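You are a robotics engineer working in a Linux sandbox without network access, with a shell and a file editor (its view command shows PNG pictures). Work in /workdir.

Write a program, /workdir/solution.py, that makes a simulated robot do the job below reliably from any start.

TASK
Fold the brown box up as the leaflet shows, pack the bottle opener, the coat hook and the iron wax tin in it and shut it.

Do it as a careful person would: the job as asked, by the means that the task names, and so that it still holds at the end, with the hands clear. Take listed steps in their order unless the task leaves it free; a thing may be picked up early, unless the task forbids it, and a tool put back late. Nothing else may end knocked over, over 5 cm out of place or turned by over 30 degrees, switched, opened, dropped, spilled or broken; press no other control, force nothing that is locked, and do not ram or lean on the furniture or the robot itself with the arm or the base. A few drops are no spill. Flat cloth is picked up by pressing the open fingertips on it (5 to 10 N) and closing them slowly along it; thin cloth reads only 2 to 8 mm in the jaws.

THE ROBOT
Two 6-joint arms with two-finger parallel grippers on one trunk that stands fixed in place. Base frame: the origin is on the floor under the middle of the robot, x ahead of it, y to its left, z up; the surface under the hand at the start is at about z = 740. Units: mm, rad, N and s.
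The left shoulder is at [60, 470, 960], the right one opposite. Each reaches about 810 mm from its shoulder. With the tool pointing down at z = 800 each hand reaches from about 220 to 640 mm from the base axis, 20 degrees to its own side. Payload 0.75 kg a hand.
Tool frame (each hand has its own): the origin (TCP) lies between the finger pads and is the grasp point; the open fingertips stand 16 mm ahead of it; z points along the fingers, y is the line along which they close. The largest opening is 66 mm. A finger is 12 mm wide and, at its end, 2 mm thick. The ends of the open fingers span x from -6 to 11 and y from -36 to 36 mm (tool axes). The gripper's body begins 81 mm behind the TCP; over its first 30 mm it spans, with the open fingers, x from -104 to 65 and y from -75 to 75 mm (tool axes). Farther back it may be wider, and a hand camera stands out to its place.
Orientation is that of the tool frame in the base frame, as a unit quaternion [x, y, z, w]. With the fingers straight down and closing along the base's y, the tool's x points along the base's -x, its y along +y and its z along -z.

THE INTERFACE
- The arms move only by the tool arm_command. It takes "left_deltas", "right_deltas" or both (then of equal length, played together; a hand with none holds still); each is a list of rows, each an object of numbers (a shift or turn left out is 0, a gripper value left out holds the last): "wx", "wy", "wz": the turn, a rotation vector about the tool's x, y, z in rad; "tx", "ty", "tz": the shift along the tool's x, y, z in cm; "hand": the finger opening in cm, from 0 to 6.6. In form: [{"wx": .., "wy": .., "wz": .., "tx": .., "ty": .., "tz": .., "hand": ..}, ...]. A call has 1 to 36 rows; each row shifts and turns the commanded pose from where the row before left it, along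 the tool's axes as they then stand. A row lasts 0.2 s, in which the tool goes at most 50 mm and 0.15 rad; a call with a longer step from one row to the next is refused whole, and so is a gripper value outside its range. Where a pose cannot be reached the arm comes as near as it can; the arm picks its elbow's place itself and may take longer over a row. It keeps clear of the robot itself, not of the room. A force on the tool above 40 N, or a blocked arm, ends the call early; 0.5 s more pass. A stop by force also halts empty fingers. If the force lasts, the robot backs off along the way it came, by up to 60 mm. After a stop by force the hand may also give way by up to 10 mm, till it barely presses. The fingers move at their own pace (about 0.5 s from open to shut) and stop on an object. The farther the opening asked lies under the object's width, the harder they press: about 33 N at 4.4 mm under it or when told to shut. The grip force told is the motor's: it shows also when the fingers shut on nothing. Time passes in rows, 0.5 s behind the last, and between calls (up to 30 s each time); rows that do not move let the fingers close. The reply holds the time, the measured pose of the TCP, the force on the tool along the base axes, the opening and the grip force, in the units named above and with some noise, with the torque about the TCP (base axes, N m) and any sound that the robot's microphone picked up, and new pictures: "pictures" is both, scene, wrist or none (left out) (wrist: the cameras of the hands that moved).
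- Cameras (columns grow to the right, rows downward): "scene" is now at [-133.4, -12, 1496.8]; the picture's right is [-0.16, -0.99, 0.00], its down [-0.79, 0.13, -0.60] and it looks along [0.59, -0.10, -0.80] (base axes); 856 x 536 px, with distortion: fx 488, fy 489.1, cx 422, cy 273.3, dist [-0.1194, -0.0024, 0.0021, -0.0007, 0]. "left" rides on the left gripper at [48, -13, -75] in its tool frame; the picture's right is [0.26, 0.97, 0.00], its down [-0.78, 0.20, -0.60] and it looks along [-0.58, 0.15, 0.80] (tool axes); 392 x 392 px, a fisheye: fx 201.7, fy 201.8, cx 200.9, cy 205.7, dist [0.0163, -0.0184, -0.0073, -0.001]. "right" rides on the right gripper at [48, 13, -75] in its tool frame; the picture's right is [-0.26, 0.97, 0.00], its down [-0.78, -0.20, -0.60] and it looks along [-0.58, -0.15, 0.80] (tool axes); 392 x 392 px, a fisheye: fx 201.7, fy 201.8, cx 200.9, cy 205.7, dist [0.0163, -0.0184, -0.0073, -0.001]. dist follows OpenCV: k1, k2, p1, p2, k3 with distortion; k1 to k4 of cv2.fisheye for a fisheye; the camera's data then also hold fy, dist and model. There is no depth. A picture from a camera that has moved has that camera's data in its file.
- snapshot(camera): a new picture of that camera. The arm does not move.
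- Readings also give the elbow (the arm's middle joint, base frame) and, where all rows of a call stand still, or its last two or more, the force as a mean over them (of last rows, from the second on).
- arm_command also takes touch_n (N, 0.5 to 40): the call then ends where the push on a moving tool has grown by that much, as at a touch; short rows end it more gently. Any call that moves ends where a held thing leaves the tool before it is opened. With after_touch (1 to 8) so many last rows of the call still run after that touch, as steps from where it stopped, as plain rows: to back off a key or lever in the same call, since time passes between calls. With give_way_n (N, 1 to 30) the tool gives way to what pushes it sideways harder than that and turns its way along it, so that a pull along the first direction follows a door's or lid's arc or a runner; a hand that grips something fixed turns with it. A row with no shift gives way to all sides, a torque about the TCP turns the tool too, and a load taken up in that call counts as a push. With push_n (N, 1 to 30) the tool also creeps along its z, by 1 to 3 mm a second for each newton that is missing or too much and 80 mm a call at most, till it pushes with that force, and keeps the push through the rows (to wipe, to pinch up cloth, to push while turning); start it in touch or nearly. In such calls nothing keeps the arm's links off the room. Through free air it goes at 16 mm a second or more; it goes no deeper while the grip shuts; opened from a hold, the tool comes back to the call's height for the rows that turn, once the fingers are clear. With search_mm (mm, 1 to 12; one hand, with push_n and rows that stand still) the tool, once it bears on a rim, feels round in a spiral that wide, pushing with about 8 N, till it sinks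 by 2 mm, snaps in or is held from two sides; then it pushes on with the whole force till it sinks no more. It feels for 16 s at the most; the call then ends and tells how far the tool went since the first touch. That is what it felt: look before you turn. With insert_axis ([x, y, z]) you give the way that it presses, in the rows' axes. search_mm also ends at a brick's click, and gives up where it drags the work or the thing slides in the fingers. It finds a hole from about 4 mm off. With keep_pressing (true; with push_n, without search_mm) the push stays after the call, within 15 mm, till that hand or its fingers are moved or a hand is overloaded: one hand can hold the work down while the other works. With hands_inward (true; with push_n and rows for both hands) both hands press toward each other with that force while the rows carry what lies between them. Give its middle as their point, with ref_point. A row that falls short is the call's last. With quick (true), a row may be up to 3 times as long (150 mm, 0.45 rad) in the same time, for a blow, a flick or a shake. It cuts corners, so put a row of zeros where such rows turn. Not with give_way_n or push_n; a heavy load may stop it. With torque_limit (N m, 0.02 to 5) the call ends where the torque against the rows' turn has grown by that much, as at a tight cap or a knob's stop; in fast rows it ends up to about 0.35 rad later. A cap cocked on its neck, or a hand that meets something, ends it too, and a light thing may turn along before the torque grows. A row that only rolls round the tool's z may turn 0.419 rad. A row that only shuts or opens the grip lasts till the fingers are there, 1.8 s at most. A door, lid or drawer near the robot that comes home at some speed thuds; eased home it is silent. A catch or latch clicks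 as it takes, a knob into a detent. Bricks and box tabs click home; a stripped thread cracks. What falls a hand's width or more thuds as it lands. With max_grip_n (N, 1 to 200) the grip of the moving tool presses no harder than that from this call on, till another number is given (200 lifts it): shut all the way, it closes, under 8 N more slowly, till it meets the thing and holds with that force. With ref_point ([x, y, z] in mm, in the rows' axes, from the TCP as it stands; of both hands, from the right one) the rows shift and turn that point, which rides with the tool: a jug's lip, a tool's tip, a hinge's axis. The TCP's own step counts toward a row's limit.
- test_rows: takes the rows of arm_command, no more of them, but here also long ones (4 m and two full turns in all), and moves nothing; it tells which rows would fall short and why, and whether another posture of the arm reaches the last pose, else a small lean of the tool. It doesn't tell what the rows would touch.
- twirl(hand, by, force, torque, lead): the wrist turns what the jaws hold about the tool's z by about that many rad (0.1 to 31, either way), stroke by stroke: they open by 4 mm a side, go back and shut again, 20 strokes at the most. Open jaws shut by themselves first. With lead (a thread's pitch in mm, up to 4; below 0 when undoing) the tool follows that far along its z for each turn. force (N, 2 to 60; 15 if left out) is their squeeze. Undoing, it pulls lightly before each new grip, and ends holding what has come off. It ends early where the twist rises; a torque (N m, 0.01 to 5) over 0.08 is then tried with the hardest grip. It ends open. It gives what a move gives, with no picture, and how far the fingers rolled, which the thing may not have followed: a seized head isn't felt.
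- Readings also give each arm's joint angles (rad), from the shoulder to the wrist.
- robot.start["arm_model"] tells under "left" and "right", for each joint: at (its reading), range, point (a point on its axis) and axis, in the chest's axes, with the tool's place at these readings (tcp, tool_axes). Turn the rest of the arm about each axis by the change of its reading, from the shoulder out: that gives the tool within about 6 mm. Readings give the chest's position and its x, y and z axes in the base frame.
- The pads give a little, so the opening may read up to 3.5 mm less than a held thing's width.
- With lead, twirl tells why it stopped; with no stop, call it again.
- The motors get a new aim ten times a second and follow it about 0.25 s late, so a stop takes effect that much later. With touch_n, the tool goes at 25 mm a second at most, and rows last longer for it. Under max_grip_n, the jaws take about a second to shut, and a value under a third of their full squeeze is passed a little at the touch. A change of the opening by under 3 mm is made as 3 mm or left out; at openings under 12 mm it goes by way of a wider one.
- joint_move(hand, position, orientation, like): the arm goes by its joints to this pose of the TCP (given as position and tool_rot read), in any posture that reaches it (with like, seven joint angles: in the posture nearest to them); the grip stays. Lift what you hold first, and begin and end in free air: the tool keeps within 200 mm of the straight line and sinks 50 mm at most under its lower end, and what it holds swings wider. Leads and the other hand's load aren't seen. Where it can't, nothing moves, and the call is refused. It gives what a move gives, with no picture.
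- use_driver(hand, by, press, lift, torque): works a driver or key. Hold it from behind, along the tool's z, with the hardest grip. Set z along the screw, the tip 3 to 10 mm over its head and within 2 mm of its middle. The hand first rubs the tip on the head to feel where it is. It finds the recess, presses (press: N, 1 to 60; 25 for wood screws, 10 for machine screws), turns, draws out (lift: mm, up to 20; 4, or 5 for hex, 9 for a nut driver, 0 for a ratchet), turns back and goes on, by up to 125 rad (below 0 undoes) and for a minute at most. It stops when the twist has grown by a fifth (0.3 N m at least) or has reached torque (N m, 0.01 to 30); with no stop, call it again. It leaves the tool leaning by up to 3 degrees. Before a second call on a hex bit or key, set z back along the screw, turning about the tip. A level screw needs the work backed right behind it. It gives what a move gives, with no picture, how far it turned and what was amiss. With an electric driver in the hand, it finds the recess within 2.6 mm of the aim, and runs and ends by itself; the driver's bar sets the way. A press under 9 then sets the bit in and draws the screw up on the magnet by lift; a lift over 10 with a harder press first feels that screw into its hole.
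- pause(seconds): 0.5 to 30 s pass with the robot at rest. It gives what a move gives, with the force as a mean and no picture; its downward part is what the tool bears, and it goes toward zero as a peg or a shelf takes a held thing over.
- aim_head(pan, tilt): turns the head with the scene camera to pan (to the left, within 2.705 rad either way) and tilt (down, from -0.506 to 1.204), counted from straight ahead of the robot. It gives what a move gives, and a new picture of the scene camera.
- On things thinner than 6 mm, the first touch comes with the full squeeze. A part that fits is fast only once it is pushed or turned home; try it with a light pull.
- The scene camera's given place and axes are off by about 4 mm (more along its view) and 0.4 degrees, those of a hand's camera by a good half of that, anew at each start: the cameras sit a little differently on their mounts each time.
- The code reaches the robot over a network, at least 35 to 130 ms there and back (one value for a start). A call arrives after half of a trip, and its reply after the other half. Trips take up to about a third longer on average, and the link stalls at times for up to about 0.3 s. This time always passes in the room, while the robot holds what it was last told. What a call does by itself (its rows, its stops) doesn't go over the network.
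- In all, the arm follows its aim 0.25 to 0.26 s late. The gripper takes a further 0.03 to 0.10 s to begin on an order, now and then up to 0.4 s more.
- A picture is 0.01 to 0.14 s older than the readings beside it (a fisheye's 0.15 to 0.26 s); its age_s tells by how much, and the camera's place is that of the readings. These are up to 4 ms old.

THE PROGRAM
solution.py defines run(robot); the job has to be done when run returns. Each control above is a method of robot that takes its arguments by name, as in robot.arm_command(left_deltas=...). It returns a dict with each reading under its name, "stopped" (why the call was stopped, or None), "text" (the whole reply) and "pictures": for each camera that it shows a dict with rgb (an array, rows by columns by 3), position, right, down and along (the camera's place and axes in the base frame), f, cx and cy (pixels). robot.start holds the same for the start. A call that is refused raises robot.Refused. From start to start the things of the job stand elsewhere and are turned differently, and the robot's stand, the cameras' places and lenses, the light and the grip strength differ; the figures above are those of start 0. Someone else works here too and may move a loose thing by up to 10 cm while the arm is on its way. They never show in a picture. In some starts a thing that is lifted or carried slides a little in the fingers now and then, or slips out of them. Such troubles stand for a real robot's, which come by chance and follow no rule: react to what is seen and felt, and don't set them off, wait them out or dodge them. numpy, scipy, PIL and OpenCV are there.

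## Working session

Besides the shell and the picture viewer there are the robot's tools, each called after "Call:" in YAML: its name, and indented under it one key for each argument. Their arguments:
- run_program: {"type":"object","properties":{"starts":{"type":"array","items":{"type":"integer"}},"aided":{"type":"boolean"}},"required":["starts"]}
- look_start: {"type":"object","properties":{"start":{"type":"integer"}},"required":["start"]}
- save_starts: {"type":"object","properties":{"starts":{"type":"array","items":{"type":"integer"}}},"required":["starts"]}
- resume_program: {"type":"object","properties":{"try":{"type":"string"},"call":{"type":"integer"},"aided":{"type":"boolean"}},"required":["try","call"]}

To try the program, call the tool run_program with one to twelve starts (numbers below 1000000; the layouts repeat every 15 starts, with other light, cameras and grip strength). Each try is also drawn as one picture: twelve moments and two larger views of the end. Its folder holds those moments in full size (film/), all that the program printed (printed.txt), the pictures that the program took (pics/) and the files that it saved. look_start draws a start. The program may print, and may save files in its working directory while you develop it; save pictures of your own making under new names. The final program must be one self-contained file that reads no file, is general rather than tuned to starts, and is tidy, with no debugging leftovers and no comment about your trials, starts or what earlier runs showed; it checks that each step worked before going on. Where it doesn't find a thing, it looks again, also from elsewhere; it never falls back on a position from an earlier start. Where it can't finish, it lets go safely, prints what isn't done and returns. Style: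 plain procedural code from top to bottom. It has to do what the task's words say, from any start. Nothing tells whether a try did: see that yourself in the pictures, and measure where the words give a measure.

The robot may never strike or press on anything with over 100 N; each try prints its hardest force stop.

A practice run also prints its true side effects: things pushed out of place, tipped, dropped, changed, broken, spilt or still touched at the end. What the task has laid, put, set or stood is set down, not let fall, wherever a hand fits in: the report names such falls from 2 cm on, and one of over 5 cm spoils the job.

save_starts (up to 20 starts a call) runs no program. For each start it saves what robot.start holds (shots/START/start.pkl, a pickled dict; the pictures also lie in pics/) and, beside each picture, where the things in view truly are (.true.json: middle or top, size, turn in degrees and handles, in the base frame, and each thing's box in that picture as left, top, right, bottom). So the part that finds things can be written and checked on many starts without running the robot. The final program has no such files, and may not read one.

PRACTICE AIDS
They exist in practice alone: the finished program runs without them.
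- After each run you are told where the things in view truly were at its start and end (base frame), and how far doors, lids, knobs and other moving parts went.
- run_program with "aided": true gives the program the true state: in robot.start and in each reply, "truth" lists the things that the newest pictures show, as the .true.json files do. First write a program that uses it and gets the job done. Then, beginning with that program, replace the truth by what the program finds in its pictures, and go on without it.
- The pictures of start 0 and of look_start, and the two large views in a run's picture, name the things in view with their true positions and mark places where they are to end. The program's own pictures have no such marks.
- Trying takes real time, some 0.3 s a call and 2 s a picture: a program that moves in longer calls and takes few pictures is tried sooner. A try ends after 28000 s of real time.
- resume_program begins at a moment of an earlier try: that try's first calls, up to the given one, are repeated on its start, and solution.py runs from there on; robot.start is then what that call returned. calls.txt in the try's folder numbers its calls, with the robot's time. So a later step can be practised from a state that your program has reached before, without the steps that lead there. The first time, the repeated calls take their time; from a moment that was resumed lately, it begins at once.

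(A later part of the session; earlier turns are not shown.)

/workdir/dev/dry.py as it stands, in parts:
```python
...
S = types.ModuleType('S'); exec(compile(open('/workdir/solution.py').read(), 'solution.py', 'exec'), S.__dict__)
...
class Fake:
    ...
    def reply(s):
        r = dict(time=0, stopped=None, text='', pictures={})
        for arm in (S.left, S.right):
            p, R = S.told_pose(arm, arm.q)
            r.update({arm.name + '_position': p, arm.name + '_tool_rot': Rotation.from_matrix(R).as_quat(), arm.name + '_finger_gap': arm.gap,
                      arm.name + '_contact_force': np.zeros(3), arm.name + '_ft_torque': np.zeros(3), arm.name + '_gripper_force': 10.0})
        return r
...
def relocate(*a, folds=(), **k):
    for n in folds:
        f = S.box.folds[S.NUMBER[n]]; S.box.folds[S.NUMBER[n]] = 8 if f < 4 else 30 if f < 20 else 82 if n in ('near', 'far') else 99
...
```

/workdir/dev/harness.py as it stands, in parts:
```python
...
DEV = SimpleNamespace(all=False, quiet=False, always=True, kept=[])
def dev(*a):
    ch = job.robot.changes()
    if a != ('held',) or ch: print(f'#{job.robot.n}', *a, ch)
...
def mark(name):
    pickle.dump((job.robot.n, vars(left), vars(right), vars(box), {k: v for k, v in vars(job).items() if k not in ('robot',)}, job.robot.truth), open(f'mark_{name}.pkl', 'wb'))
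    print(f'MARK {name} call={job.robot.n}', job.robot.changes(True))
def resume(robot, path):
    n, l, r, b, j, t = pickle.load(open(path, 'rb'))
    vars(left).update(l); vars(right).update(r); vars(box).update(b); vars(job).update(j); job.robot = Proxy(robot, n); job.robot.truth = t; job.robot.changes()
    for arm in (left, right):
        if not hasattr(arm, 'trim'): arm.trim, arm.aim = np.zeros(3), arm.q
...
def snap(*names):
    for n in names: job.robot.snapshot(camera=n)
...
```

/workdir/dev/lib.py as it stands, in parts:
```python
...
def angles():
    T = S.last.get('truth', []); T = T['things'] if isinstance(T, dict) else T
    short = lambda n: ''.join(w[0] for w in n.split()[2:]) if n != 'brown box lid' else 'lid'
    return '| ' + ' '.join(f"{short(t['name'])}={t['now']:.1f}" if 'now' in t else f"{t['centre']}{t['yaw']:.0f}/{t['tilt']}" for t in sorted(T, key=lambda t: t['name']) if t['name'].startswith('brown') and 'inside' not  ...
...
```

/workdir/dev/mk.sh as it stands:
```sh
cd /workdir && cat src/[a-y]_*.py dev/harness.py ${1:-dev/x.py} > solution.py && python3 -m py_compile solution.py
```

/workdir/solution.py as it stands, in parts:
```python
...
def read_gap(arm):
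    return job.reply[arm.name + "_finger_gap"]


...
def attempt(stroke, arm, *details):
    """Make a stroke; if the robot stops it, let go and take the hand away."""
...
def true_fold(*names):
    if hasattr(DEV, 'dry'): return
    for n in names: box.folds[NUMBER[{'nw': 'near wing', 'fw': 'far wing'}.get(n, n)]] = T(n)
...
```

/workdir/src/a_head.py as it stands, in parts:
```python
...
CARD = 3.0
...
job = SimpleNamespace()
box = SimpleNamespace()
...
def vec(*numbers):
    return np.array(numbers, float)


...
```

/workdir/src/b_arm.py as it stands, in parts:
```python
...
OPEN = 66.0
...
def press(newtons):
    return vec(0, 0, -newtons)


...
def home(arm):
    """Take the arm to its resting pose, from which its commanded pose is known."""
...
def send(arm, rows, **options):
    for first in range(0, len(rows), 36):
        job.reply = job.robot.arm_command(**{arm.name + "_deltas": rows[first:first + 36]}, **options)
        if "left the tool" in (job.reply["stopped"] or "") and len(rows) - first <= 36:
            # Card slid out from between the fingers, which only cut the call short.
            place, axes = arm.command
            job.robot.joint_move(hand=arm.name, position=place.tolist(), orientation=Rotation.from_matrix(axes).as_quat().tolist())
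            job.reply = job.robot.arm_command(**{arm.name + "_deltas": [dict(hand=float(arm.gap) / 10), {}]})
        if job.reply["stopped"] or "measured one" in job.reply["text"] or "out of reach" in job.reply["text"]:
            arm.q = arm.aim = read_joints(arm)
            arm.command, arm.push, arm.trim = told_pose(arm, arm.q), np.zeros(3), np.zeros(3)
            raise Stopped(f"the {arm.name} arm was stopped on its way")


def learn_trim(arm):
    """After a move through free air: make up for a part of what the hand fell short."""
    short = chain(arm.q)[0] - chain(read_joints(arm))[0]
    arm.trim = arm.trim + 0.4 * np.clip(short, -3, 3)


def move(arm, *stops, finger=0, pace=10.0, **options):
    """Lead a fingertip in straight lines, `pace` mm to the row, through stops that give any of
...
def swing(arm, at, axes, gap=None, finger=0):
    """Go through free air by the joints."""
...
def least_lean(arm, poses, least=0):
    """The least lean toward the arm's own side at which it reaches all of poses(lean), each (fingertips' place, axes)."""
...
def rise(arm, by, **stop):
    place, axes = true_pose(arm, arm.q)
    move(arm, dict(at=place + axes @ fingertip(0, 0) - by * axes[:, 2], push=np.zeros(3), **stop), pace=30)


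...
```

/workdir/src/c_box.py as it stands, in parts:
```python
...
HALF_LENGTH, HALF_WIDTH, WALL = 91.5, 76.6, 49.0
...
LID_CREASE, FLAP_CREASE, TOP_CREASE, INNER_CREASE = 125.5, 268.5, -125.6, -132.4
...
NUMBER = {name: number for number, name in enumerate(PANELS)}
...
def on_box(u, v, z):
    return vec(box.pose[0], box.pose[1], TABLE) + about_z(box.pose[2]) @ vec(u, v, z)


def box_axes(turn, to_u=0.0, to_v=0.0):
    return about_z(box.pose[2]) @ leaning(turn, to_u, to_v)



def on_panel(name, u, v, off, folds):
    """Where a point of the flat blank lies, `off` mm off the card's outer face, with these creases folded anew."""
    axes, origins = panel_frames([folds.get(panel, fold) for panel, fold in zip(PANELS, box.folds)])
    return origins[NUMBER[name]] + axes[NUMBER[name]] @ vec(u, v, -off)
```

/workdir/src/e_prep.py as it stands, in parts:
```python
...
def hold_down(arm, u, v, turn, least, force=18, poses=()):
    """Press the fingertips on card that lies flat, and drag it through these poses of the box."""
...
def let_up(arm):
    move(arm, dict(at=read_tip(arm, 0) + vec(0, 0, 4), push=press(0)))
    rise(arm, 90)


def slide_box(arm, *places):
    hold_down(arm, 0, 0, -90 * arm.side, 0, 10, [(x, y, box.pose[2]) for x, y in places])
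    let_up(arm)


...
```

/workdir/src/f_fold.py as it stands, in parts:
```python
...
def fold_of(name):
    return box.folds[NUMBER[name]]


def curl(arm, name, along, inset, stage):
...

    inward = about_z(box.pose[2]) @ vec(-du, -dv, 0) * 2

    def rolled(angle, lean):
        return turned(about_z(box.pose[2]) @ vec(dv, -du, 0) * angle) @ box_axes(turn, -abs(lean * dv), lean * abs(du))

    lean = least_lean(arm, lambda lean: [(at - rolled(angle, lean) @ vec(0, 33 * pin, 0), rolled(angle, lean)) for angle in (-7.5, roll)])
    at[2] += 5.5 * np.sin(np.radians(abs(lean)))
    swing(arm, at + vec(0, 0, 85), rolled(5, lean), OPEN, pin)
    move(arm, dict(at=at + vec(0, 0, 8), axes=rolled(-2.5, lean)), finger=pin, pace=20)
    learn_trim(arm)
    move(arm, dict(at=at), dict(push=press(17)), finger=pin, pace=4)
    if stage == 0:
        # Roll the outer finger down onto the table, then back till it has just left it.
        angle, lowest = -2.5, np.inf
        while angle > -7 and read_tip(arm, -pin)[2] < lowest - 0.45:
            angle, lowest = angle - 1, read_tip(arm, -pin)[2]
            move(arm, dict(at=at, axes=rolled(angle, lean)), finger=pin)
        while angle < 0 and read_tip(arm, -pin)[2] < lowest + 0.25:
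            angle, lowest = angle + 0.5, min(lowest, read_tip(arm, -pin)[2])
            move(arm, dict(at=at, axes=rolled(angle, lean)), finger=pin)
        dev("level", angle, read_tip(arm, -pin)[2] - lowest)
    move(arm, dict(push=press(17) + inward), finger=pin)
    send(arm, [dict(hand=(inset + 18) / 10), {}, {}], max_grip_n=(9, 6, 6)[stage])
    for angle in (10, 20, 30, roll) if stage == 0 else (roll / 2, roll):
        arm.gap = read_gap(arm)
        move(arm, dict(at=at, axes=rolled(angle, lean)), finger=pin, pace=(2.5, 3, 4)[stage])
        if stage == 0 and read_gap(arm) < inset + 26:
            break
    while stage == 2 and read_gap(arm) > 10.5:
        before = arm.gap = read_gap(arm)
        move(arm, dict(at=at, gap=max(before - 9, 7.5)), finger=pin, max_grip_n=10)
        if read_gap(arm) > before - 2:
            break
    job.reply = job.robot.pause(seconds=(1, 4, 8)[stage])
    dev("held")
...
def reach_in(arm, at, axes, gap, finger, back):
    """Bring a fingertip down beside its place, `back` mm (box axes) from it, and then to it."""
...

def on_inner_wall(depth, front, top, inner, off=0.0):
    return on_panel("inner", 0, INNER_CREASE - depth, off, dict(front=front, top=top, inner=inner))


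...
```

Call:
resume_program:
  try: "039_start0"
  call: 392
  aided: true

```text
start 0: the program ran to its end; ended at 736 s after 36 calls; force stops 0; side effects: none; picture: runs/041_start0/film.png
truly, at the start (base frame, mm): brown box middle [433.0, 10.0, 741.0], turned -1.0 degrees; bottle opener middle [263.0, -197.0, 748.0], turned 95.0 degrees; brown box inside top [433.0, 11.0, 743.0], turned -1.0 degrees; coat hook middle [492.0, -203.0, 749.0], turned 150.0 degrees; iron wax tin middle [345.0, -226.0, 749.0], turned 75.0 degrees; brown box left side middle [317.0, 11.0, 741.0], turned to 0.0 degrees (shut 90.0, open 0.0); brown box left front ear middle [316.0, -92.0, 741.0], turned to -0.0 degrees (shut 90.0, open 0.0); brown box left back ear middle [318.0, 111.0, 741.0], turned to 0.0 degrees (shut 90.0, open 0.0); brown box front wall middle [432.0, -92.0, 741.0], turned to -0.0 degrees (shut 90.0, open 0.0); brown box back wall middle [434.0, 111.0, 741.0], turned to -0.0 degrees (shut 90.0, open 0.0); brown box wall top middle [431.0, -120.0, 741.0], turned to -0.0 degrees (shut 90.0, open 0.0); brown box inner wall middle [431.0, -147.0, 741.0], turned to -0.0 degrees (shut 90.0, open 0.0); brown box right side middle [549.0, 8.0, 741.0], turned to 0.0 degrees (shut 90.0, open 0.0); brown box left lid wing middle [329.0, 211.0, 741.0], turned to 0.0 degrees (shut 90.0, open 0.0); brown box right front ear middle [548.0, -94.0, 741.0], turned to -0.0 degrees (shut 90.0, open 0.0); brown box lid middle [435.0, 207.0, 741.0], turned to 0.0 degrees (shut 90.0, open 0.0)
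truly, at the end (base frame, mm): brown box middle [374.0, 114.0, 741.0], turned -3.0 degrees; bottle opener middle [263.0, -197.0, 748.0], turned 95.0 degrees; brown box inside top [374.0, 116.0, 743.0], turned -3.0 degrees; coat hook middle [492.0, -203.0, 749.0], turned 150.0 degrees; iron wax tin middle [345.0, -226.0, 749.0], turned 75.0 degrees; brown box inner wall middle [370.0, 32.0, 810.0], turned to 12.9 degrees (shut 90.0, open 0.0); brown box wall top middle [369.0, 16.0, 788.0], turned to 52.5 degrees (shut 90.0, open 0.0); brown box front wall middle [370.0, 26.0, 763.0], turned to 61.8 degrees (shut 90.0, open 0.0); brown box back wall middle [378.0, 215.0, 742.0], turned to 0.1 degrees (shut 90.0, open 0.0); brown box left back ear middle [302.0, 192.0, 775.0], turned to 87.5 degrees (shut 90.0, open 0.0); brown box right back ear middle [454.0, 184.0, 775.0], turned to 88.2 degrees (shut 90.0, open 0.0); brown box left front ear middle [296.0, 47.0, 775.0], turned to 94.9 degrees (shut 90.0, open 0.0); brown box right front ear middle [446.0, 40.0, 776.0], turned to 95.0 degrees (shut 90.0, open 0.0); brown box lid middle [383.0, 311.0, 742.0], turned to -0.1 degrees (shut 90.0, open 0.0); brown box left side middle [273.0, 119.0, 764.0], turned to 67.0 degrees (shut 90.0, open 0.0); brown box right side middle [476.0, 109.0, 764.0], turned to 65.1 degrees (shut 90.0, open 0.0)
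truly, parts that move: brown box left side turns from 90 (shut) to 0 (open) degrees: 0 at the start, 0 to 77.5 on the way, 67 at the end; brown box left front ear turns from 90 (shut) to 0 (open) degrees: -0 at the start, -0 to 172 on the way, 94.9 at the end; brown box left back ear turns from 90 (shut) to 0 (open) degrees: 0 at the start, 0 to 87.5 on the way, 87.5 at the end; brown box front wall turns from 90 (shut) to 0 (open) degrees: -0 at the start, -0 to 107.4 on the way, 61.8 at the end; brown box back wall turns from 90 (shut) to 0 (open) degrees: -0 at the start, -0 to 0.1 on the way, 0.1 at the end; brown box wall top turns from 90 (shut) to 0 (open) degrees: -0 at the start, -0 to 103.7 on the way, 52.5 at the end; brown box inner wall turns from 90 (shut) to 0 (open) degrees: -0 at the start, -0 to 25.7 on the way, 12.9 at the end; brown box right side turns from 90 (shut) to 0 (open) degrees: 0 at the start, 0 to 74.7 on the way, 65.1 at the end
 393r [-0 -159 109] e[-0 -1 -1] F1 g66.1/0 
 394r [-0 -159 32] e[-0 -1 0] F3 g66.1/0 
 395r [0 -143 24] e[-0 -1 -0] F1 g66.1/0 
 396r [0 -138 43] e[-0 -1 -2] F-4 g66.1/0 front=5.3 inner=13.1 top=8.6
 397r [-0 -130 60] e[-0 -3 -5] F-4 g66.1/0 front=9.9 inner=18.5 top=13.0
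 398r [-0 -111 77] e[2 -6 -5] F-2 g66.1/0 front=19.3 inner=25.3 top=18.8
 399r [0 -91 90] e[4 -5 -2] F3 g66.1/0 front=37.9
 400r [-0 -68 94] e[6 -4 -1] F2 g66.1/0 front=61.6 inner=19.9 top=14.7
 401r [-0 -49 88] e[5 -4 -1] F2 g66.1/0 front=81.1 inner=16.3 nfe=87.2 ffe=86.8 top=12.2
 402r [-0 -40 79] e[6 -3 1] F5 g66.1/0 front=93.3 inner=14.0 nfe=104.8 ffe=102.0 top=10.5
#403 held box=374,114,0/-3/0 front=94.3 nfe=108.5 near=76.5 ffe=106.1
 404r [-0 -107 80] e[0 1 -1] F-2 g66.1/0 front=53.4 inner=12.8 nfe=84.7 ffe=86.3 top=7.9
 405r [-0 -145 126] e[2 0 -1] F-3 g66.1/0 
MARK raised call=407 box=374,114,0/-3/0 front=53.4 inner=12.8 nbe=87.5 nfe=84.7 near=76.3 fbe=88.2 ffe=86.3 far=74.6 top=7.9
 408r [0 -157 140] e[1 -0 -1] F-2 g44.0/0 
 409r [-0 -157 63] e[1 -1 -0] F2 g44.0/0 
 410r [0 -135 55] e[-1 0 -1] F2 g44.0/0 
 411r [0 -117 55] e[0 -1 -1] F3 g44.0/0 front=63.8
 412r [-0 -98 57] e[1 -1 -1] F2 g44.0/0 front=78.7 nfe=86.3
 413r [0 -84 53] e[2 -2 -1] F2 g40.9/0 front=89.8 nfe=90.4 ffe=90.5
 414r [0 -73 48] e[3 -1 2] F6 g37.8/0 front=96.7 inner=18.1 nfe=122.8 near=75.0 ffe=119.8 top=16.3
 415r [0 -70 41] e[4 3 11] F9 g33.0/1 front=103.7 inner=22.3 nfe=143.9 near=69.5 ffe=147.4 far=70.5 top=20.6
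 416r [0 -69 35] e[4 8 18] F11 g28.3/1 front=106.1 inner=24.0 nfe=146.4 near=66.4 far=66.6 top=32.2
 417r [0 -70 29] e[4 14 24] F13 g22.7/3 front=106.8 near=64.9 ffe=146.6 far=64.8 top=41.8
 418r [0 -72 24] e[5 18 30] F15 g17.4/3 top=43.0
 419r [0 -72 18] e[4 19 35] F19 g13.4/3 front=105.1 inner=23.1 nfe=149.7 near=66.1 ffe=149.5 far=65.8 top=48.4
 420r [0 -72 18] e[4 19 35] F18 g7.0/7 front=104.1 inner=19.6 nfe=151.0 near=66.8 ffe=150.8 far=66.5 top=53.8
#421 held inner=18.8 top=54.7
 422r [0 -72 18] e[4 12 22] F14 g24.6/2 front=107.4 nfe=172.0 near=65.5 ffe=172.0 far=65.4 top=103.7
 423r [-8 -72 98] e[-1 1 2] F-2 g24.1/0 front=61.8 inner=12.9 nfe=95.2 near=67.0 ffe=95.2 top=52.5
 424l [-0 43 9] e[3 -0 1] F-3 g5.0/0 
 425l [-2 88 87] e[1 1 -1] F-2 g5.0/0 
MARK front call=428 box=374,114,0/-3/0 front=61.8 inner=12.9 nbe=87.5 nfe=94.9 near=67.0 fbe=88.2 ffe=95.0 far=65.1 top=52.5
```

```bash
cd /workdir && python3 - <<'E'
s=open('src/f_fold.py').read()
s=s[:s.index('def on_inner_wall')]
s+='''def lift_front(arm):
    """Hook a fingertip under the inner wall's crease and lift the front wall, so that it stays off the table."""
    steep, pivot = box_axes(0, 0, -36), on_box(0, -HALF_WIDTH, CARD / 2)
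    way = [on_panel("top", 0, INNER_CREASE, 0, dict(front=angle)) for angle in (0, 12, 24, 36, 48)]
    reach_in(arm, way[0] + vec(0, 0, 0.5), steep, OPEN, -1, (0, -14, 0))
    for at in way:
        move(arm, dict(at=at, push=2 * (pivot - at) / np.linalg.norm(pivot - at)), finger=-1, pace=4)
    job.reply = job.robot.pause(seconds=3)
    dev("held")
    move(arm, dict(at=way[2], push=press(0)), dict(at=way[2] + 0.3 * (way[2] - pivot)), finger=-1, pace=7)
    box.folds[NUMBER["front"]] = 22


def lock_front(arm):
    """Push the front wall upright with one finger, roll the inner wall over the ears with the other and squeeze them together."""
    lean = least_lean(arm, lambda lean: [(on_box(0, 12 - HALF_WIDTH, 15), box_axes(0, lean, 0))])
    pushes = [on_panel("front", 0, -HALF_WIDTH - 40, 0, dict(front=angle)) for angle in (10, 25, 40, 55, 70, 84)]
    move(arm, dict(at=on_box(0, -146, 8), axes=box_axes(0, 0, -45)), finger=-1, pace=8)
    for at in pushes:
        move(arm, dict(at=at), finger=-1, pace=5)
    for height, roll, gap in ((41, 45, 50), (41, 36, 42), (39, 24, 36), (36, 12, 32), (32, 4, 27), (27, 0, 22), (22, 0, 17), (17, 0, 12)):
        at = on_panel("front", 0, -HALF_WIDTH - height, 0, dict(front=89 - roll / 9))
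        move(arm, dict(at=at, axes=box_axes(0, lean * (1 - roll / 45), -roll), gap=gap), finger=-1, pace=4, max_grip_n=20)
    move(arm, dict(gap=4), max_grip_n=40)
    job.reply = job.robot.pause(seconds=2)
    dev("held")
    move(arm, dict(gap=24))
    rise(arm, 80)
'''
open('src/f_fold.py','w').write(s)
E
cat > dev/x.py <<'E'
def run(robot):
    resume(robot, '/workdir/runs/038_start0/mark_inner.pkl')
    home(right)
    slide_box(left, (368, 105)); relocate()
    hold_down(left, 0, 42, 90, 30)
    DEV.all = True
    print(job.reply['left_position'], job.reply['left_contact_force']); home(right); mark('held')
    lift_front(right)
    lock_front(right)
    let_up(left); snap('scene', 'left', 'right'); mark('front')
E
sh dev/mk.sh && python3 dev/dry.py
```

```text
[374.  153.8 761.7] [0. 0. 0.]
 427 joint_move [0. 0. 0.] [374.  153.8 761.7] [ 330. -400. 1000.] ['']
right lock_front:782 rail~other.eye=30
right lock_front:782 rail~other.eye=21
right lock_front:782 rail~other.eye=22
right lock_front:782 rail~other.eye=25
right lock_front:783 rail~other.eye=25
right lock_front:786 rail~other.eye=25
dry ok 39 calls
```

Call:
resume_program:
  try: "038_start0"
  call: 425
  aided: true

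```text
start 0: the program ran to its end; ended at 821 s after 50 calls; force stops 0; side effects: none; picture: runs/042_start0/film.png
truly, at the start (base frame, mm): brown box middle [433.0, 10.0, 741.0], turned -1.0 degrees; bottle opener middle [263.0, -197.0, 748.0], turned 95.0 degrees; brown box inside top [433.0, 11.0, 743.0], turned -1.0 degrees; coat hook middle [492.0, -203.0, 749.0], turned 150.0 degrees; iron wax tin middle [345.0, -226.0, 749.0], turned 75.0 degrees; brown box left side middle [317.0, 11.0, 741.0], turned to 0.0 degrees (shut 90.0, open 0.0); brown box left front ear middle [316.0, -92.0, 741.0], turned to -0.0 degrees (shut 90.0, open 0.0); brown box left back ear middle [318.0, 111.0, 741.0], turned to 0.0 degrees (shut 90.0, open 0.0); brown box front wall middle [432.0, -92.0, 741.0], turned to -0.0 degrees (shut 90.0, open 0.0); brown box back wall middle [434.0, 111.0, 741.0], turned to -0.0 degrees (shut 90.0, open 0.0); brown box wall top middle [431.0, -120.0, 741.0], turned to -0.0 degrees (shut 90.0, open 0.0); brown box inner wall middle [431.0, -147.0, 741.0], turned to -0.0 degrees (shut 90.0, open 0.0); brown box right side middle [549.0, 8.0, 741.0], turned to 0.0 degrees (shut 90.0, open 0.0); brown box left lid wing middle [329.0, 211.0, 741.0], turned to 0.0 degrees (shut 90.0, open 0.0); brown box right front ear middle [548.0, -94.0, 741.0], turned to -0.0 degrees (shut 90.0, open 0.0); brown box lid middle [435.0, 207.0, 741.0], turned to 0.0 degrees (shut 90.0, open 0.0)
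truly, at the end (base frame, mm): brown box middle [389.0, 123.0, 741.0], turned -6.0 degrees; bottle opener middle [263.0, -197.0, 748.0], turned 95.0 degrees; brown box inside top [389.0, 125.0, 743.0], turned -6.0 degrees; coat hook middle [492.0, -203.0, 749.0], turned 150.0 degrees; iron wax tin middle [345.0, -226.0, 749.0], turned 75.0 degrees; brown box inner wall middle [377.0, 9.0, 794.0], turned to 71.1 degrees (shut 90.0, open 0.0); brown box wall top middle [376.0, 3.0, 770.0], turned to 8.2 degrees (shut 90.0, open 0.0); brown box left front ear middle [314.0, 53.0, 770.0], turned to 81.8 degrees (shut 90.0, open 0.0); brown box front wall middle [378.0, 26.0, 755.0], turned to 32.0 degrees (shut 90.0, open 0.0); brown box right back ear middle [466.0, 190.0, 771.0], turned to 87.7 degrees (shut 90.0, open 0.0); brown box back wall middle [399.0, 224.0, 742.0], turned to 0.2 degrees (shut 90.0, open 0.0); brown box left back ear middle [328.0, 205.0, 770.0], turned to 87.1 degrees (shut 90.0, open 0.0); brown box right front ear middle [448.0, 42.0, 772.0], turned to 86.3 degrees (shut 90.0, open 0.0); brown box left side middle [294.0, 133.0, 766.0], turned to 80.4 degrees (shut 90.0, open 0.0); brown box lid middle [409.0, 320.0, 742.0], turned to -0.3 degrees (shut 90.0, open 0.0); brown box right side middle [485.0, 113.0, 766.0], turned to 77.8 degrees (shut 90.0, open 0.0)
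truly, parts that move: brown box left side turns from 90 (shut) to 0 (open) degrees: 0 at the start, 0 to 80.4 on the way, 80.4 at the end; brown box left front ear turns from 90 (shut) to 0 (open) degrees: -0 at the start, -0 to 89.9 on the way, 81.8 at the end; brown box left back ear turns from 90 (shut) to 0 (open) degrees: 0 at the start, 0 to 87.8 on the way, 87.1 at the end; brown box front wall turns from 90 (shut) to 0 (open) degrees: -0 at the start, -0.9 to 61.5 on the way, 32 at the end; brown box back wall turns from 90 (shut) to 0 (open) degrees: -0 at the start, -0.1 to 0.3 on the way, 0.2 at the end; brown box wall top turns from 90 (shut) to 0 (open) degrees: -0 at the start, -0 to 21.7 on the way, 8.2 at the end; brown box inner wall turns from 90 (shut) to 0 (open) degrees: -0 at the start, -0 to 133.2 on the way, 71.1 at the end; brown box right side turns from 90 (shut) to 0 (open) degrees: 0 at the start, 0 to 77.8 on the way, 77.8 at the end
7.8, -400.9, 995.1] []
MARK held call=439 box=376,113,0/-9/0 inner=69.7 nbe=87.1 nfe=83.5 near=77.5 fbe=87.8 ffe=85.1 far=74.7 top=7.8
 440r [-0 -120 106] e[-0 0 1] F1 g66.1/0 
 441r [-0 -120 29] e[-1 -0 -1] F3 g66.1/0 
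 442r [0 -106 21] e[1 -0 1] F3 g66.1/0 
 443r [-0 -106 20] e[-1 2 1] F3 g66.1/0 
 444r [-0 -105 32] e[-1 2 -1] F-7 g66.1/0 front=9.1
 445r [-0 -101 43] e[-1 -2 -5] F-6 g66.1/0 
 446r [-0 -95 53] e[0 -1 -3] F-3 g66.1/0 front=5.2 inner=90.2 top=10.9
 447r [-0 -88 62] e[0 -1 -2] F-3 g66.1/0 front=3.9 inner=98.6
 449r [-0 -117 50] e[-0 1 0] F-3 g66.1/0 front=0.0 inner=70.7 top=8.2
 450r [0 -123 31] e[-0 0 0] F2 g66.1/0 
 451r [0 -93 30] e[5 -10 -6] F10 g66.1/0 box=377,114,0/-9/0 inner=72.4 top=5.8
 452r [0 -90 40] e[6 -12 -13] F-4 g66.1/0 box=378,114,0/-9/0 front=3.8
 453r [0 -85 49] e[7 -16 -16] F-4 g66.1/0 box=379,115,0/-8/0 front=10.7 inner=70.9
 454r [-0 -77 57] e[11 -19 -17] F-1 g66.1/0 box=381,117,0/-8/0 front=16.8 top=7.0
 455r [0 -68 62] e[17 -19 -13] F10 g66.1/0 box=386,121,0/-7/0 front=28.1
 456r [0 -59 64] e[21 -10 4] F16 g66.1/0 box=388,124,0/-6/0 front=53.7
 457r [0 -65 60] e[19 -4 8] F1 g50.4/0 box=389,124,0/-6/0 front=61.5
 458r [-0 -65 55] e[20 -6 8] F8 g47.6/18 front=58.2 inner=74.6 top=8.0
 459r [-0 -64 48] e[21 -5 9] F9 g47.6/18 front=55.4 inner=87.4 top=10.3
 460r [-0 -64 41] e[20 -1 14] F9 g47.6/18 front=59.0 inner=93.6 nfe=86.4 ffe=92.8 top=11.6
 461r [-0 -65 34] e[20 2 18] F11 g47.0/18 front=60.2 nfe=88.4 ffe=95.0 far=75.6
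 462r [-0 -68 28] e[20 5 23] F13 g47.0/19 front=61.2 inner=94.5 nfe=89.9 near=78.2 ffe=96.7
 463r [-0 -70 23] e[20 4 27] F8 g45.4/18 box=388,124,0/-6/0 front=56.9 inner=95.6 nfe=84.6 near=79.1 ffe=91.5 far=76.6
 464r [-0 -72 18] e[20 6 32] F12 g45.4/18 
 465r [-0 -72 18] e[20 5 32] F14 g45.1/33 front=56.0 nfe=83.7 ffe=90.7
#466 held inner=96.6 near=80.0 far=77.4
 467r [0 -72 18] e[20 5 31] F14 g45.1/32 front=55.3
 468 stop [-1.0, 1.6, 3.9] [394.8, 171.8, 760.7] [357.4, 41.2, 833.8]
 468r [-8 -72 98] e[1 1 -20] F0 g23.8/0 front=32.1 inner=71.1 nfe=81.8 ffe=86.3 top=8.2 stopped in row 3 (right hand): the held thing left the tool; the commanded pose is now the measured one
 469 joint_move [-1.6, 0.9, 3.2] [394.8, 171.8, 760.8] [356.5, 40.1, 854.3] []
 470r [-8 -72 98] e[1 2 5] F-1 g23.8/0 
 471l [8 56 9] e[19 6 22] F-3 g3.9/0 box=389,123,0/-6/0
 472l [1 100 87] e[15 6 21] F-3 g3.9/0 
MARK front call=475 box=389,123,0/-6/0 front=32.0 inner=71.1 nbe=87.1 nfe=81.8 near=80.4 fbe=87.7 ffe=86.3 far=77.8 top=8.2
```

```bash
cd /workdir && head -12 runs/042_start0/printed.txt
```

```text
 430l [-3 -124 3] e[10 15 -0] F14 g3.9/0 box=381,123,0/-9/0 front=0.0 inner=69.8
 431l [-11 -136 3] e[13 15 -0] F13 g3.9/0 box=376,113,0/-9/0
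#435 seen 235 [378.5 110.8  -8.8] 
[384.7, 160.8, 760.7] [-2.9, 0.8, 22.9]
 439 joint_move [-3.8, 1.5, 22.6] [384.7, 160.7, 760.7] [327.8, -400.9, 995.1] []
MARK held call=439 box=376,113,0/-9/0 inner=69.7 nbe=87.1 nfe=83.5 near=77.5 fbe=87.8 ffe=85.1 far=74.7 top=7.8
 440r [-0 -120 106] e[-0 0 1] F1 g66.1/0 
 441r [-0 -120 29] e[-1 -0 -1] F3 g66.1/0 
 442r [0 -106 21] e[1 -0 1] F3 g66.1/0 
 443r [-0 -106 20] e[-1 2 1] F3 g66.1/0 
 444r [-0 -105 32] e[-1 2 -1] F-7 g66.1/0 front=9.1
 445r [-0 -101 43] e[-1 -2 -5] F-6 g66.1/0 
```

```bash
cd /workdir && python3 - <<'E'
s=open('src/f_fold.py').read()
a=s.index('def lift_front'); b=s.index('def lock_front')
s=s[:a]+'''def lift_front(arm):
    """Take the upright inner wall and lift the front wall by it, so that it stays well off the table."""
    total = fold_of("top") + fold_of("inner")

    def pose(front):
        roll = min(front + total - 90, 8)
        less = (front + total - 90 - roll) / 2
        folds = dict(front=front, top=fold_of("top") - less, inner=fold_of("inner") - less)
        return dict(at=on_panel("inner", 0, INNER_CREASE - 24, -CARD / 2, folds), axes=box_axes(0, 0, roll))

    begin = pose(0)
    swing(arm, begin["at"] - 70 * begin["axes"][:, 2], begin["axes"], 36.0)
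    move(arm, begin, pace=20)
    learn_trim(arm)
    move(arm, dict(gap=0.0), max_grip_n=15)
    for front in (15, 30, 45, 62):
        move(arm, pose(front), pace=6)
    job.reply = job.robot.pause(seconds=5)
    dev("held")
    move(arm, pose(48), pose(34), pace=7)
    move(arm, dict(gap=30.0))
    rise(arm, 50)
    box.folds[NUMBER["front"]] = 32


'''+s[b:]
s=s.replace('''for angle in (10, 25, 40, 55, 70, 84)]
    move(arm, dict(at=on_box(0, -146, 8), axes=box_axes(0, 0, -45)), finger=-1, pace=8)
    for at in pushes:''','''for angle in (18, 32, 45, 58, 71, 84)]
    reach_in(arm, pushes[0], box_axes(0, 0, -45), OPEN, -1, (0, -34, 0))
    for at in pushes[1:]:''')
open('src/f_fold.py','w').write(s)
s=open('src/b_arm.py').read()
a=s.index("            # Card slid out"); b=s.index("            job.reply = job.robot.arm_command(**{arm.name + \"_deltas\": [dict(hand")
s=s[:a]+'''            # Card slid out from between the fingers. That cut the call short and reset both arms' commands.
            for each in (left, right):
                job.robot.joint_move(hand=each.name, position=each.command[0].tolist(),
                                     orientation=Rotation.from_matrix(each.command[1]).as_quat().tolist())
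'''+s[b:]
open('src/b_arm.py','w').write(s)
E
cat > dev/x.py <<'E'
def run(robot):
    resume(robot, '/workdir/runs/042_start0/mark_held.pkl')
    DEV.all = True
    lift_front(right); mark('lifted')
    lock_front(right)
    let_up(left); snap('scene', 'left', 'right'); mark('front')
E
sh dev/mk.sh && python3 dev/dry.py
```

```text
right lock_front:795 rail~other.eye=21
right lock_front:795 rail~other.eye=22
right lock_front:795 rail~other.eye=25
right lock_front:796 rail~other.eye=25
right lock_front:799 rail~other.eye=25
dry ok 31 calls
```

Call:
resume_program:
  try: "042_start0"
  call: 439
  aided: true

```text
start 0: the program ran to its end; ended at 829 s after 36 calls; force stops 0; side effects: gift box front is still touched; gift box roll is still touched; gift box inner is still touched; picture: runs/043_start0/film.png
truly, at the start (base frame, mm): brown box middle [433.0, 10.0, 741.0], turned -1.0 degrees; bottle opener middle [263.0, -197.0, 748.0], turned 95.0 degrees; brown box inside top [433.0, 11.0, 743.0], turned -1.0 degrees; coat hook middle [492.0, -203.0, 749.0], turned 150.0 degrees; iron wax tin middle [345.0, -226.0, 749.0], turned 75.0 degrees; brown box left side middle [317.0, 11.0, 741.0], turned to 0.0 degrees (shut 90.0, open 0.0); brown box left front ear middle [316.0, -92.0, 741.0], turned to -0.0 degrees (shut 90.0, open 0.0); brown box left back ear middle [318.0, 111.0, 741.0], turned to 0.0 degrees (shut 90.0, open 0.0); brown box front wall middle [432.0, -92.0, 741.0], turned to -0.0 degrees (shut 90.0, open 0.0); brown box back wall middle [434.0, 111.0, 741.0], turned to -0.0 degrees (shut 90.0, open 0.0); brown box wall top middle [431.0, -120.0, 741.0], turned to -0.0 degrees (shut 90.0, open 0.0); brown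 box inner wall middle [431.0, -147.0, 741.0], turned to -0.0 degrees (shut 90.0, open 0.0); brown box right side middle [549.0, 8.0, 741.0], turned to 0.0 degrees (shut 90.0, open 0.0); brown box left lid wing middle [329.0, 211.0, 741.0], turned to 0.0 degrees (shut 90.0, open 0.0); brown box right front ear middle [548.0, -94.0, 741.0], turned to -0.0 degrees (shut 90.0, open 0.0); brown box lid middle [435.0, 207.0, 741.0], turned to 0.0 degrees (shut 90.0, open 0.0)
truly, at the end (base frame, mm): brown box middle [364.0, 102.0, 777.0], turned -9.0 degrees; bottle opener middle [263.0, -197.0, 748.0], turned 95.0 degrees; brown box inside top [364.0, 104.0, 778.0], turned -9.0 degrees; coat hook middle [492.0, -203.0, 749.0], turned 150.0 degrees; iron wax tin middle [345.0, -226.0, 749.0], turned 75.0 degrees; brown box inner wall middle [353.0, 41.0, 849.0], turned to 116.3 degrees (shut 90.0, open 0.0); brown box wall top middle [350.0, 19.0, 853.0], turned to 2.2 degrees (shut 90.0, open 0.0); brown box front wall middle [351.0, 25.0, 825.0], turned to 58.0 degrees (shut 90.0, open 0.0); brown box right front ear middle [415.0, 30.0, 825.0], turned to 87.6 degrees (shut 90.0, open 0.0); brown box left front ear middle [291.0, 50.0, 824.0], turned to 87.6 degrees (shut 90.0, open 0.0); brown box right back ear middle [440.0, 169.0, 777.0], turned to 87.7 degrees (shut 90.0, open 0.0); brown box back wall middle [380.0, 197.0, 749.0], turned to 11.6 degrees (shut 90.0, open 0.0); brown box left back ear middle [313.0, 190.0, 776.0], turned to 87.1 degrees (shut 90.0, open 0.0); brown box right side middle [456.0, 95.0, 800.0], turned to 88.9 degrees (shut 90.0, open 0.0); brown box left side middle [274.0, 125.0, 800.0], turned to 88.9 degrees (shut 90.0, open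 0.0); brown box lid middle [395.0, 292.0, 744.0], turned to 5.9 degrees (shut 90.0, open 0.0)
truly, parts that move: brown box left side turns from 90 (shut) to 0 (open) degrees: 0 at the start, 0 to 89.2 on the way, 88.9 at the end; brown box left front ear turns from 90 (shut) to 0 (open) degrees: -0 at the start, -0 to 93.3 on the way, 87.6 at the end; brown box left back ear turns from 90 (shut) to 0 (open) degrees: 0 at the start, 0 to 87.2 on the way, 87.1 at the end; brown box front wall turns from 90 (shut) to 0 (open) degrees: -0 at the start, -0 to 74.7 on the way, 58 at the end; brown box back wall turns from 90 (shut) to 0 (open) degrees: -0 at the start, -0 to 15.4 on the way, 11.6 at the end; brown box wall top turns from 90 (shut) to 0 (open) degrees: -0 at the start, -0.4 to 8.3 on the way, 2.2 at the end; brown box inner wall turns from 90 (shut) to 0 (open) degrees: -0 at the start, -0 to 116.4 on the way, 116.3 at the end; brown box right side turns from 90 (shut) to 0 (open) degrees: 0 at the start, 0 to 91.2 on the way, 88.9 at the end
 440r [-0 -151 95] e[-0 -0 1] F0 g36.1/0 
 441r [-0 -137 26] e[0 -0 0] F2 g36.1/0 
 442r [-0 -137 26] e[-1 3 0] F0 g2.2/17 inner=70.5
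 443r [0 -129 41] e[-0 2 -2] F-1 g2.2/17 box=376,112,0/-9/0 front=12.4 inner=71.2
 444r [-0 -121 53] e[-0 -1 -4] F-4 g2.2/17 box=376,112,1/-9/1 back=0.8 front=21.1 inner=66.3
 445r [-0 -113 64] e[-0 -3 -6] F-3 g2.2/17 front=31.9 inner=57.4
 446r [0 -101 74] e[-0 -5 -6] F-2 g2.2/17 box=376,112,0/-9/0 back=0.1 front=48.8 inner=44.0 top=7.0
 448r [-0 -119 57] e[-0 1 -1] F-4 g2.2/17 front=31.0 inner=58.7
 449r [-0 -119 57] e[-0 0 1] F-2 g30.5/0 front=25.6 inner=60.7
 450r [-0 -113 106] e[-0 -1 -2] F-0 g30.5/0 
MARK lifted call=450 box=376,112,0/-9/0 front=25.6 inner=60.7 nbe=87.1 nfe=83.5 near=77.5 fbe=87.8 ffe=85.0 far=74.7 top=7.2
 451r [0 -126 121] e[0 0 -0] F-3 g66.1/0 
 452r [0 -126 44] e[0 -0 -0] F3 g66.1/0 
 453r [0 -92 36] e[1 -0 -1] F2 g66.1/0 
 454r [0 -88 45] e[0 -1 -3] F-4 g66.1/0 front=29.0
 455r [0 -83 52] e[1 -2 -4] F-4 g66.1/0 front=37.0
 456r [0 -76 58] e[1 -4 -5] F-3 g66.1/0 front=45.6
 457r [-0 -68 62] e[2 -4 -5] F3 g66.1/0 front=57.9
 458r [-0 -59 64] e[2 -4 -4] F2 g66.1/0 front=72.8 nfe=84.8
 459r [0 -65 60] e[3 -6 -4] F-0 g52.4/17 box=377,113,0/-9/0 front=68.2 inner=80.8 top=-0.4
 460r [-0 -65 55] e[4 -7 -5] F6 g48.7/18 front=63.3 inner=94.9 top=1.6
 461r [-0 -64 48] e[4 -1 0] F2 g47.6/18 front=70.7 inner=97.9 nfe=88.2 ffe=96.7
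 462r [-0 -64 41] e[4 1 4] F3 g46.2/17 front=74.6 inner=104.0 nfe=93.3 near=82.5 ffe=104.3 far=82.5 top=3.0
 463r [-0 -65 34] e[5 2 7] F6 g45.4/16 inner=111.8 nfe=90.1 near=86.9 ffe=102.0 far=89.0
 464r [-0 -68 28] e[5 3 11] F8 g45.1/19 inner=114.1 nfe=88.3 near=88.5 ffe=98.8 far=91.1 top=5.1
 465r [-0 -70 23] e[5 6 16] F5 g45.1/19 
 466r [-0 -72 18] e[5 8 21] F8 g45.1/18 ffe=98.0
 467r [-0 -72 18] e[5 8 21] F8 g44.5/32 inner=115.9 top=3.3
#468 held front=73.8 ffe=97.2
 469r [0 -72 18] e[5 7 21] F6 g44.5/32 
 470r [-8 -72 98] e[7 1 -24] F-18 g44.5/32 box=371,103,18/-11/13 back=13.5 front=63.3 near=89.2 ffe=87.7 far=89.2 top=2.5
 471l [-2 32 16] e[-1 -3 3] F-1 g4.2/0 box=368,98,31/-10/20 back=15.4 front=57.4 nfe=86.9 lid=4.6 ffe=86.9
 472l [-9 76 94] e[2 0 -0] F-2 g3.9/0 box=364,102,35/-9/19 back=11.7 lid=5.9
MARK front call=475 box=364,102,36/-9/19 back=11.6 front=58.0 inner=116.3 nbe=87.1 nfe=87.6 near=88.9 lid=5.9 fbe=87.7 ffe=87.6 far=88.9 top=2.2
```

```bash
cd /workdir && python3 - <<'E'
s=open('src/f_fold.py').read()
a=s.index('def lift_front'); b=s.index('def lock_front')
s=s[:a]+s[b:]
s=s.replace('''    swing(arm, at + vec(0, 0, 85), rolled(5, lean), OPEN, pin)
    move(arm, dict(at=at + vec(0, 0, 8), axes=rolled(-2.5, lean)), finger=pin, pace=20)
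    learn_trim(arm)
''','''    swing(arm, at + vec(0, 0, 85) - 3 * inward, rolled(5, lean), OPEN, pin)
    move(arm, dict(at=at + vec(0, 0, 8) - 3 * inward, axes=rolled(-2.5, lean)), finger=pin, pace=20)
    learn_trim(arm)
    move(arm, dict(at=at + vec(0, 0, 4)), finger=pin, pace=4)
''')
s=s.replace('''    for at in pushes[1:]:
        move(arm, dict(at=at), finger=-1, pace=5)
''','''    for at, angle in zip(pushes[1:], angles[1:]):
        move(arm, dict(at=at, push=2.2 * box_axes(0, 0, angle)[:, 2] * vec(-1, -1, -1)), finger=-1, pace=5)
''').replace('''    pushes = [on_panel("front", 0, -HALF_WIDTH - 40, 0, dict(front=angle)) for angle in (18, 32, 45, 58, 71, 84)]''',
'''    angles = (14, 30, 45, 58, 72, 86)
    pushes = [on_panel("front", 0, -HALF_WIDTH - 40, 0, dict(front=angle)) for angle in angles]''')
s=s.replace("gap=gap), finger=-1, pace=4, max_grip_n=20)","gap=gap, push=press(1.5)), finger=-1, pace=4, max_grip_n=20)")
s=s.replace("    move(arm, dict(gap=24))\n    rise(arm, 80)","    arm.gap = read_gap(arm)\n    move(arm, dict(gap=min(arm.gap + 18, OPEN)))\n    rise(arm, 80)")
open('src/f_fold.py','w').write(s)
E
cat > dev/x.py <<'E'
def run(robot):
    resume(robot, '/workdir/runs/038_start0/mark_inner.pkl')
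    attempt(curl, left, 'inner', 5, 6.8 + 22, 2)
    snap('scene'); true_fold('top', 'inner'); relocate(left)
    attempt(curl, left, 'front', 5, 9, 0)
    snap('scene'); true_fold('top', 'inner', 'front'); relocate(left); mark('lifted')
    slide_box(left, (368, 100)); relocate()
    hold_down(left, 0, 42, 90, 30); mark('held')
    DEV.all = True
    lock_front(right)
    let_up(left); snap('scene', 'left', 'right'); mark('front')
E
sh dev/mk.sh && python3 dev/dry.py; python3 -c "
import solution as S
S.box.pose=S.vec(0,0,0); print(-S.box_axes(0,0,30)[:,2])"
```

```text
right lock_front:772 rail~other.eye=30
right lock_front:772 rail~other.eye=21
right lock_front:772 rail~other.eye=22
right lock_front:772 rail~other.eye=25
right lock_front:773 rail~other.eye=25
right lock_front:777 rail~other.eye=25
dry ok 66 calls
[-0.   0.5  0.9]
```

Call:
resume_program:
  try: "038_start0"
  call: 425
  aided: true

```text
start 0: the program ran to its end; ended at 890 s after 75 calls; force stops 0; side effects: none; picture: runs/044_start0/film.png
truly, at the start (base frame, mm): brown box middle [433.0, 10.0, 741.0], turned -1.0 degrees; bottle opener middle [263.0, -197.0, 748.0], turned 95.0 degrees; brown box inside top [433.0, 11.0, 743.0], turned -1.0 degrees; coat hook middle [492.0, -203.0, 749.0], turned 150.0 degrees; iron wax tin middle [345.0, -226.0, 749.0], turned 75.0 degrees; brown box left side middle [317.0, 11.0, 741.0], turned to 0.0 degrees (shut 90.0, open 0.0); brown box left front ear middle [316.0, -92.0, 741.0], turned to -0.0 degrees (shut 90.0, open 0.0); brown box left back ear middle [318.0, 111.0, 741.0], turned to 0.0 degrees (shut 90.0, open 0.0); brown box front wall middle [432.0, -92.0, 741.0], turned to -0.0 degrees (shut 90.0,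 open 0.0); brown box back wall middle [434.0, 111.0, 741.0], turned to -0.0 degrees (shut 90.0, open 0.0); brown box wall top middle [431.0, -120.0, 741.0], turned to -0.0 degrees (shut 90.0, open 0.0); brown box inner wall middle [431.0, -147.0, 741.0], turned to -0.0 degrees (shut 90.0, open 0.0); brown box right side middle [549.0, 8.0, 741.0], turned to 0.0 degrees (shut 90.0, open 0.0); brown box left lid wing middle [329.0, 211.0, 741.0], turned to 0.0 degrees (shut 90.0, open 0.0); brown box right front ear middle [548.0, -94.0, 741.0], turned to -0.0 degrees (shut 90.0, open 0.0); brown box lid middle [435.0, 207.0, 741.0], turned to 0.0 degrees (shut 90.0, open 0.0)
truly, at the end (base frame, mm): brown box middle [376.0, 113.0, 741.0], turned -13.0 degrees; bottle opener middle [263.0, -197.0, 748.0], turned 95.0 degrees; brown box inside top [377.0, 114.0, 743.0], turned -13.0 degrees; coat hook middle [492.0, -203.0, 749.0], turned 150.0 degrees; iron wax tin middle [345.0, -226.0, 749.0], turned 75.0 degrees; brown box inner wall middle [357.0, 25.0, 799.0], turned to 86.3 degrees (shut 90.0, open 0.0); brown box wall top middle [353.0, 7.0, 784.0], turned to 8.3 degrees (shut 90.0, open 0.0); brown box left back ear middle [328.0, 200.0, 769.0], turned to 87.0 degrees (shut 90.0, open 0.0); brown box front wall middle [356.0, 23.0, 761.0], turned to 52.5 degrees (shut 90.0, open 0.0); brown box back wall middle [399.0, 211.0, 742.0], turned to 0.1 degrees (shut 90.0, open 0.0); brown box left front ear middle [296.0, 53.0, 769.0], turned to 84.7 degrees (shut 90.0, open 0.0); brown box right back ear middle [460.0, 170.0, 770.0], turned to 87.7 degrees (shut 90.0, open 0.0); brown box right front ear middle [425.0, 25.0, 771.0], turned to 86.3 degrees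 (shut 90.0, open 0.0); brown box lid middle [420.0, 305.0, 742.0], turned to -0.2 degrees (shut 90.0, open 0.0); brown box left side middle [285.0, 133.0, 766.0], turned to 83.5 degrees (shut 90.0, open 0.0); brown box right side middle [470.0, 91.0, 766.0], turned to 80.5 degrees (shut 90.0, open 0.0)
truly, parts that move: brown box left side turns from 90 (shut) to 0 (open) degrees: 0 at the start, 0 to 85.5 on the way, 83.5 at the end; brown box left front ear turns from 90 (shut) to 0 (open) degrees: -0 at the start, -0 to 100.8 on the way, 84.7 at the end; brown box left back ear turns from 90 (shut) to 0 (open) degrees: 0 at the start, 0 to 87.2 on the way, 87 at the end; brown box front wall turns from 90 (shut) to 0 (open) degrees: -0 at the start, -0.1 to 91.9 on the way, 52.5 at the end; brown box back wall turns from 90 (shut) to 0 (open) degrees: -0 at the start, -0.1 to 0.2 on the way, 0.1 at the end; brown box wall top turns from 90 (shut) to 0 (open) degrees: -0 at the start, -0 to 13.4 on the way, 8.3 at the end; brown box inner wall turns from 90 (shut) to 0 (open) degrees: -0 at the start, -0 to 145 on the way, 86.3 at the end; brown box right side turns from 90 (shut) to 0 (open) degrees: 0 at the start, 0 to 89.8 on the way, 80.5 at the end
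45.6 inner=92.5 top=11.9
#457 held box=393,239,0/-12/0 inner=93.2
 458l [5 -98 23] e[-1 0 -3] F0 g66.1/0 box=392,243,1/-12/0 front=21.0 inner=85.9 top=7.9
#463 seen 345 [394.6 242.  -11.2] 
MARK lifted call=463 box=392,243,1/-12/0 front=21.0 inner=85.9 nbe=87.1 nfe=83.6 near=77.5 fbe=87.8 ffe=85.2 far=74.7 top=7.9
 466l [-0 0 3] e[-0 -1 -0] F11 g5.0/0 box=392,243,0/-12/0
 467l [2 -144 3] e[9 14 -0] F16 g5.0/0 box=381,121,0/-12/0 front=19.4
 468l [-6 -156 3] e[13 16 -0] F14 g4.8/0 box=376,113,0/-13/0
 469l [6 5 7] e[1 1 -1] F-3 g5.0/0 box=375,112,1/-13/0
#472 seen 273 [377.1 111.  -12.6] 
 475l [-0 42 6] e[-0 0 -1] F24 g5.0/0 box=375,112,0/-13/0
MARK held call=475 box=375,112,0/-13/0 front=19.4 inner=85.7 nbe=87.0 nfe=83.4 near=77.5 fbe=87.7 ffe=85.0 far=74.7 top=7.9
 476r [-0 -126 118] e[1 -1 -1] F3 g66.1/0 
 477r [0 -126 41] e[1 -1 -1] F3 g66.1/0 
 478r [0 -92 33] e[0 -0 -1] F3 g66.1/0 front=18.6
 479r [0 -89 44] e[0 1 0] F-5 g66.1/0 front=31.9
 480r [0 -83 52] e[0 -1 -2] F-4 g66.1/0 front=40.7
 481r [-0 -76 58] e[0 -2 -3] F-2 g66.1/0 front=50.3
 482r [0 -67 62] e[1 -1 -1] F4 g66.1/0 front=66.0
 483r [0 -58 65] e[0 -1 0] F3 g66.1/0 front=80.8 inner=81.6 nfe=87.1 ffe=93.3
 484r [-0 -65 60] e[1 -1 -2] F-3 g50.4/2 front=77.2 inner=80.7 nfe=86.1 ffe=86.3 top=7.1
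 485r [-0 -65 55] e[2 -3 -3] F4 g42.6/3 front=76.3 inner=85.4 ffe=90.4
 486r [-0 -64 48] e[3 2 4] F5 g38.4/7 front=83.9 inner=87.1 nfe=90.5 ffe=101.0 far=76.6 top=6.0
 487r [-0 -64 41] e[3 6 10] F7 g34.2/9 front=90.5 inner=90.2 nfe=99.1 near=79.5 ffe=110.5 far=80.1 top=4.8
 488r [-0 -65 34] e[3 8 17] F14 g30.8/11 box=376,112,0/-13/0 front=91.9 inner=93.0 nfe=100.8 near=80.8 ffe=112.8 far=82.6
 489r [0 -68 28] e[3 8 23] F17 g27.2/15 inner=98.6 nfe=99.4 near=82.4 ffe=112.0 far=85.7
 490r [0 -70 23] e[3 7 28] F13 g21.0/14 front=91.1 inner=104.5 nfe=97.5 near=83.5 ffe=109.9 far=88.2
 491r [0 -72 18] e[4 8 32] F20 g16.8/14 inner=108.1 nfe=95.7 near=84.3 ffe=107.0 far=89.8 top=6.2
 492r [0 -72 18] e[4 4 32] F19 g9.5/19 inner=125.2 nfe=90.4 near=85.2 ffe=93.0 far=88.2 top=9.4
#493 held box=376,113,0/-13/0 inner=126.3
 494r [0 -72 18] e[4 10 32] F15 g27.7/0 front=86.8 inner=99.1 nfe=89.2 ffe=89.0 far=81.8
 495r [-8 -72 98] e[0 1 -0] F-3 g27.4/0 front=52.6 inner=86.5 nfe=84.7 near=83.5 ffe=86.3 far=80.5 top=8.3
 496l [1 43 9] e[1 -1 -1] F-4 g5.0/0 
 497l [-9 87 87] e[0 0 -1] F-3 g5.0/0 
MARK front call=500 box=376,113,0/-13/0 front=52.5 inner=86.3 nbe=87.0 nfe=84.7 near=83.5 fbe=87.7 ffe=86.3 far=80.5 top=8.3
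```

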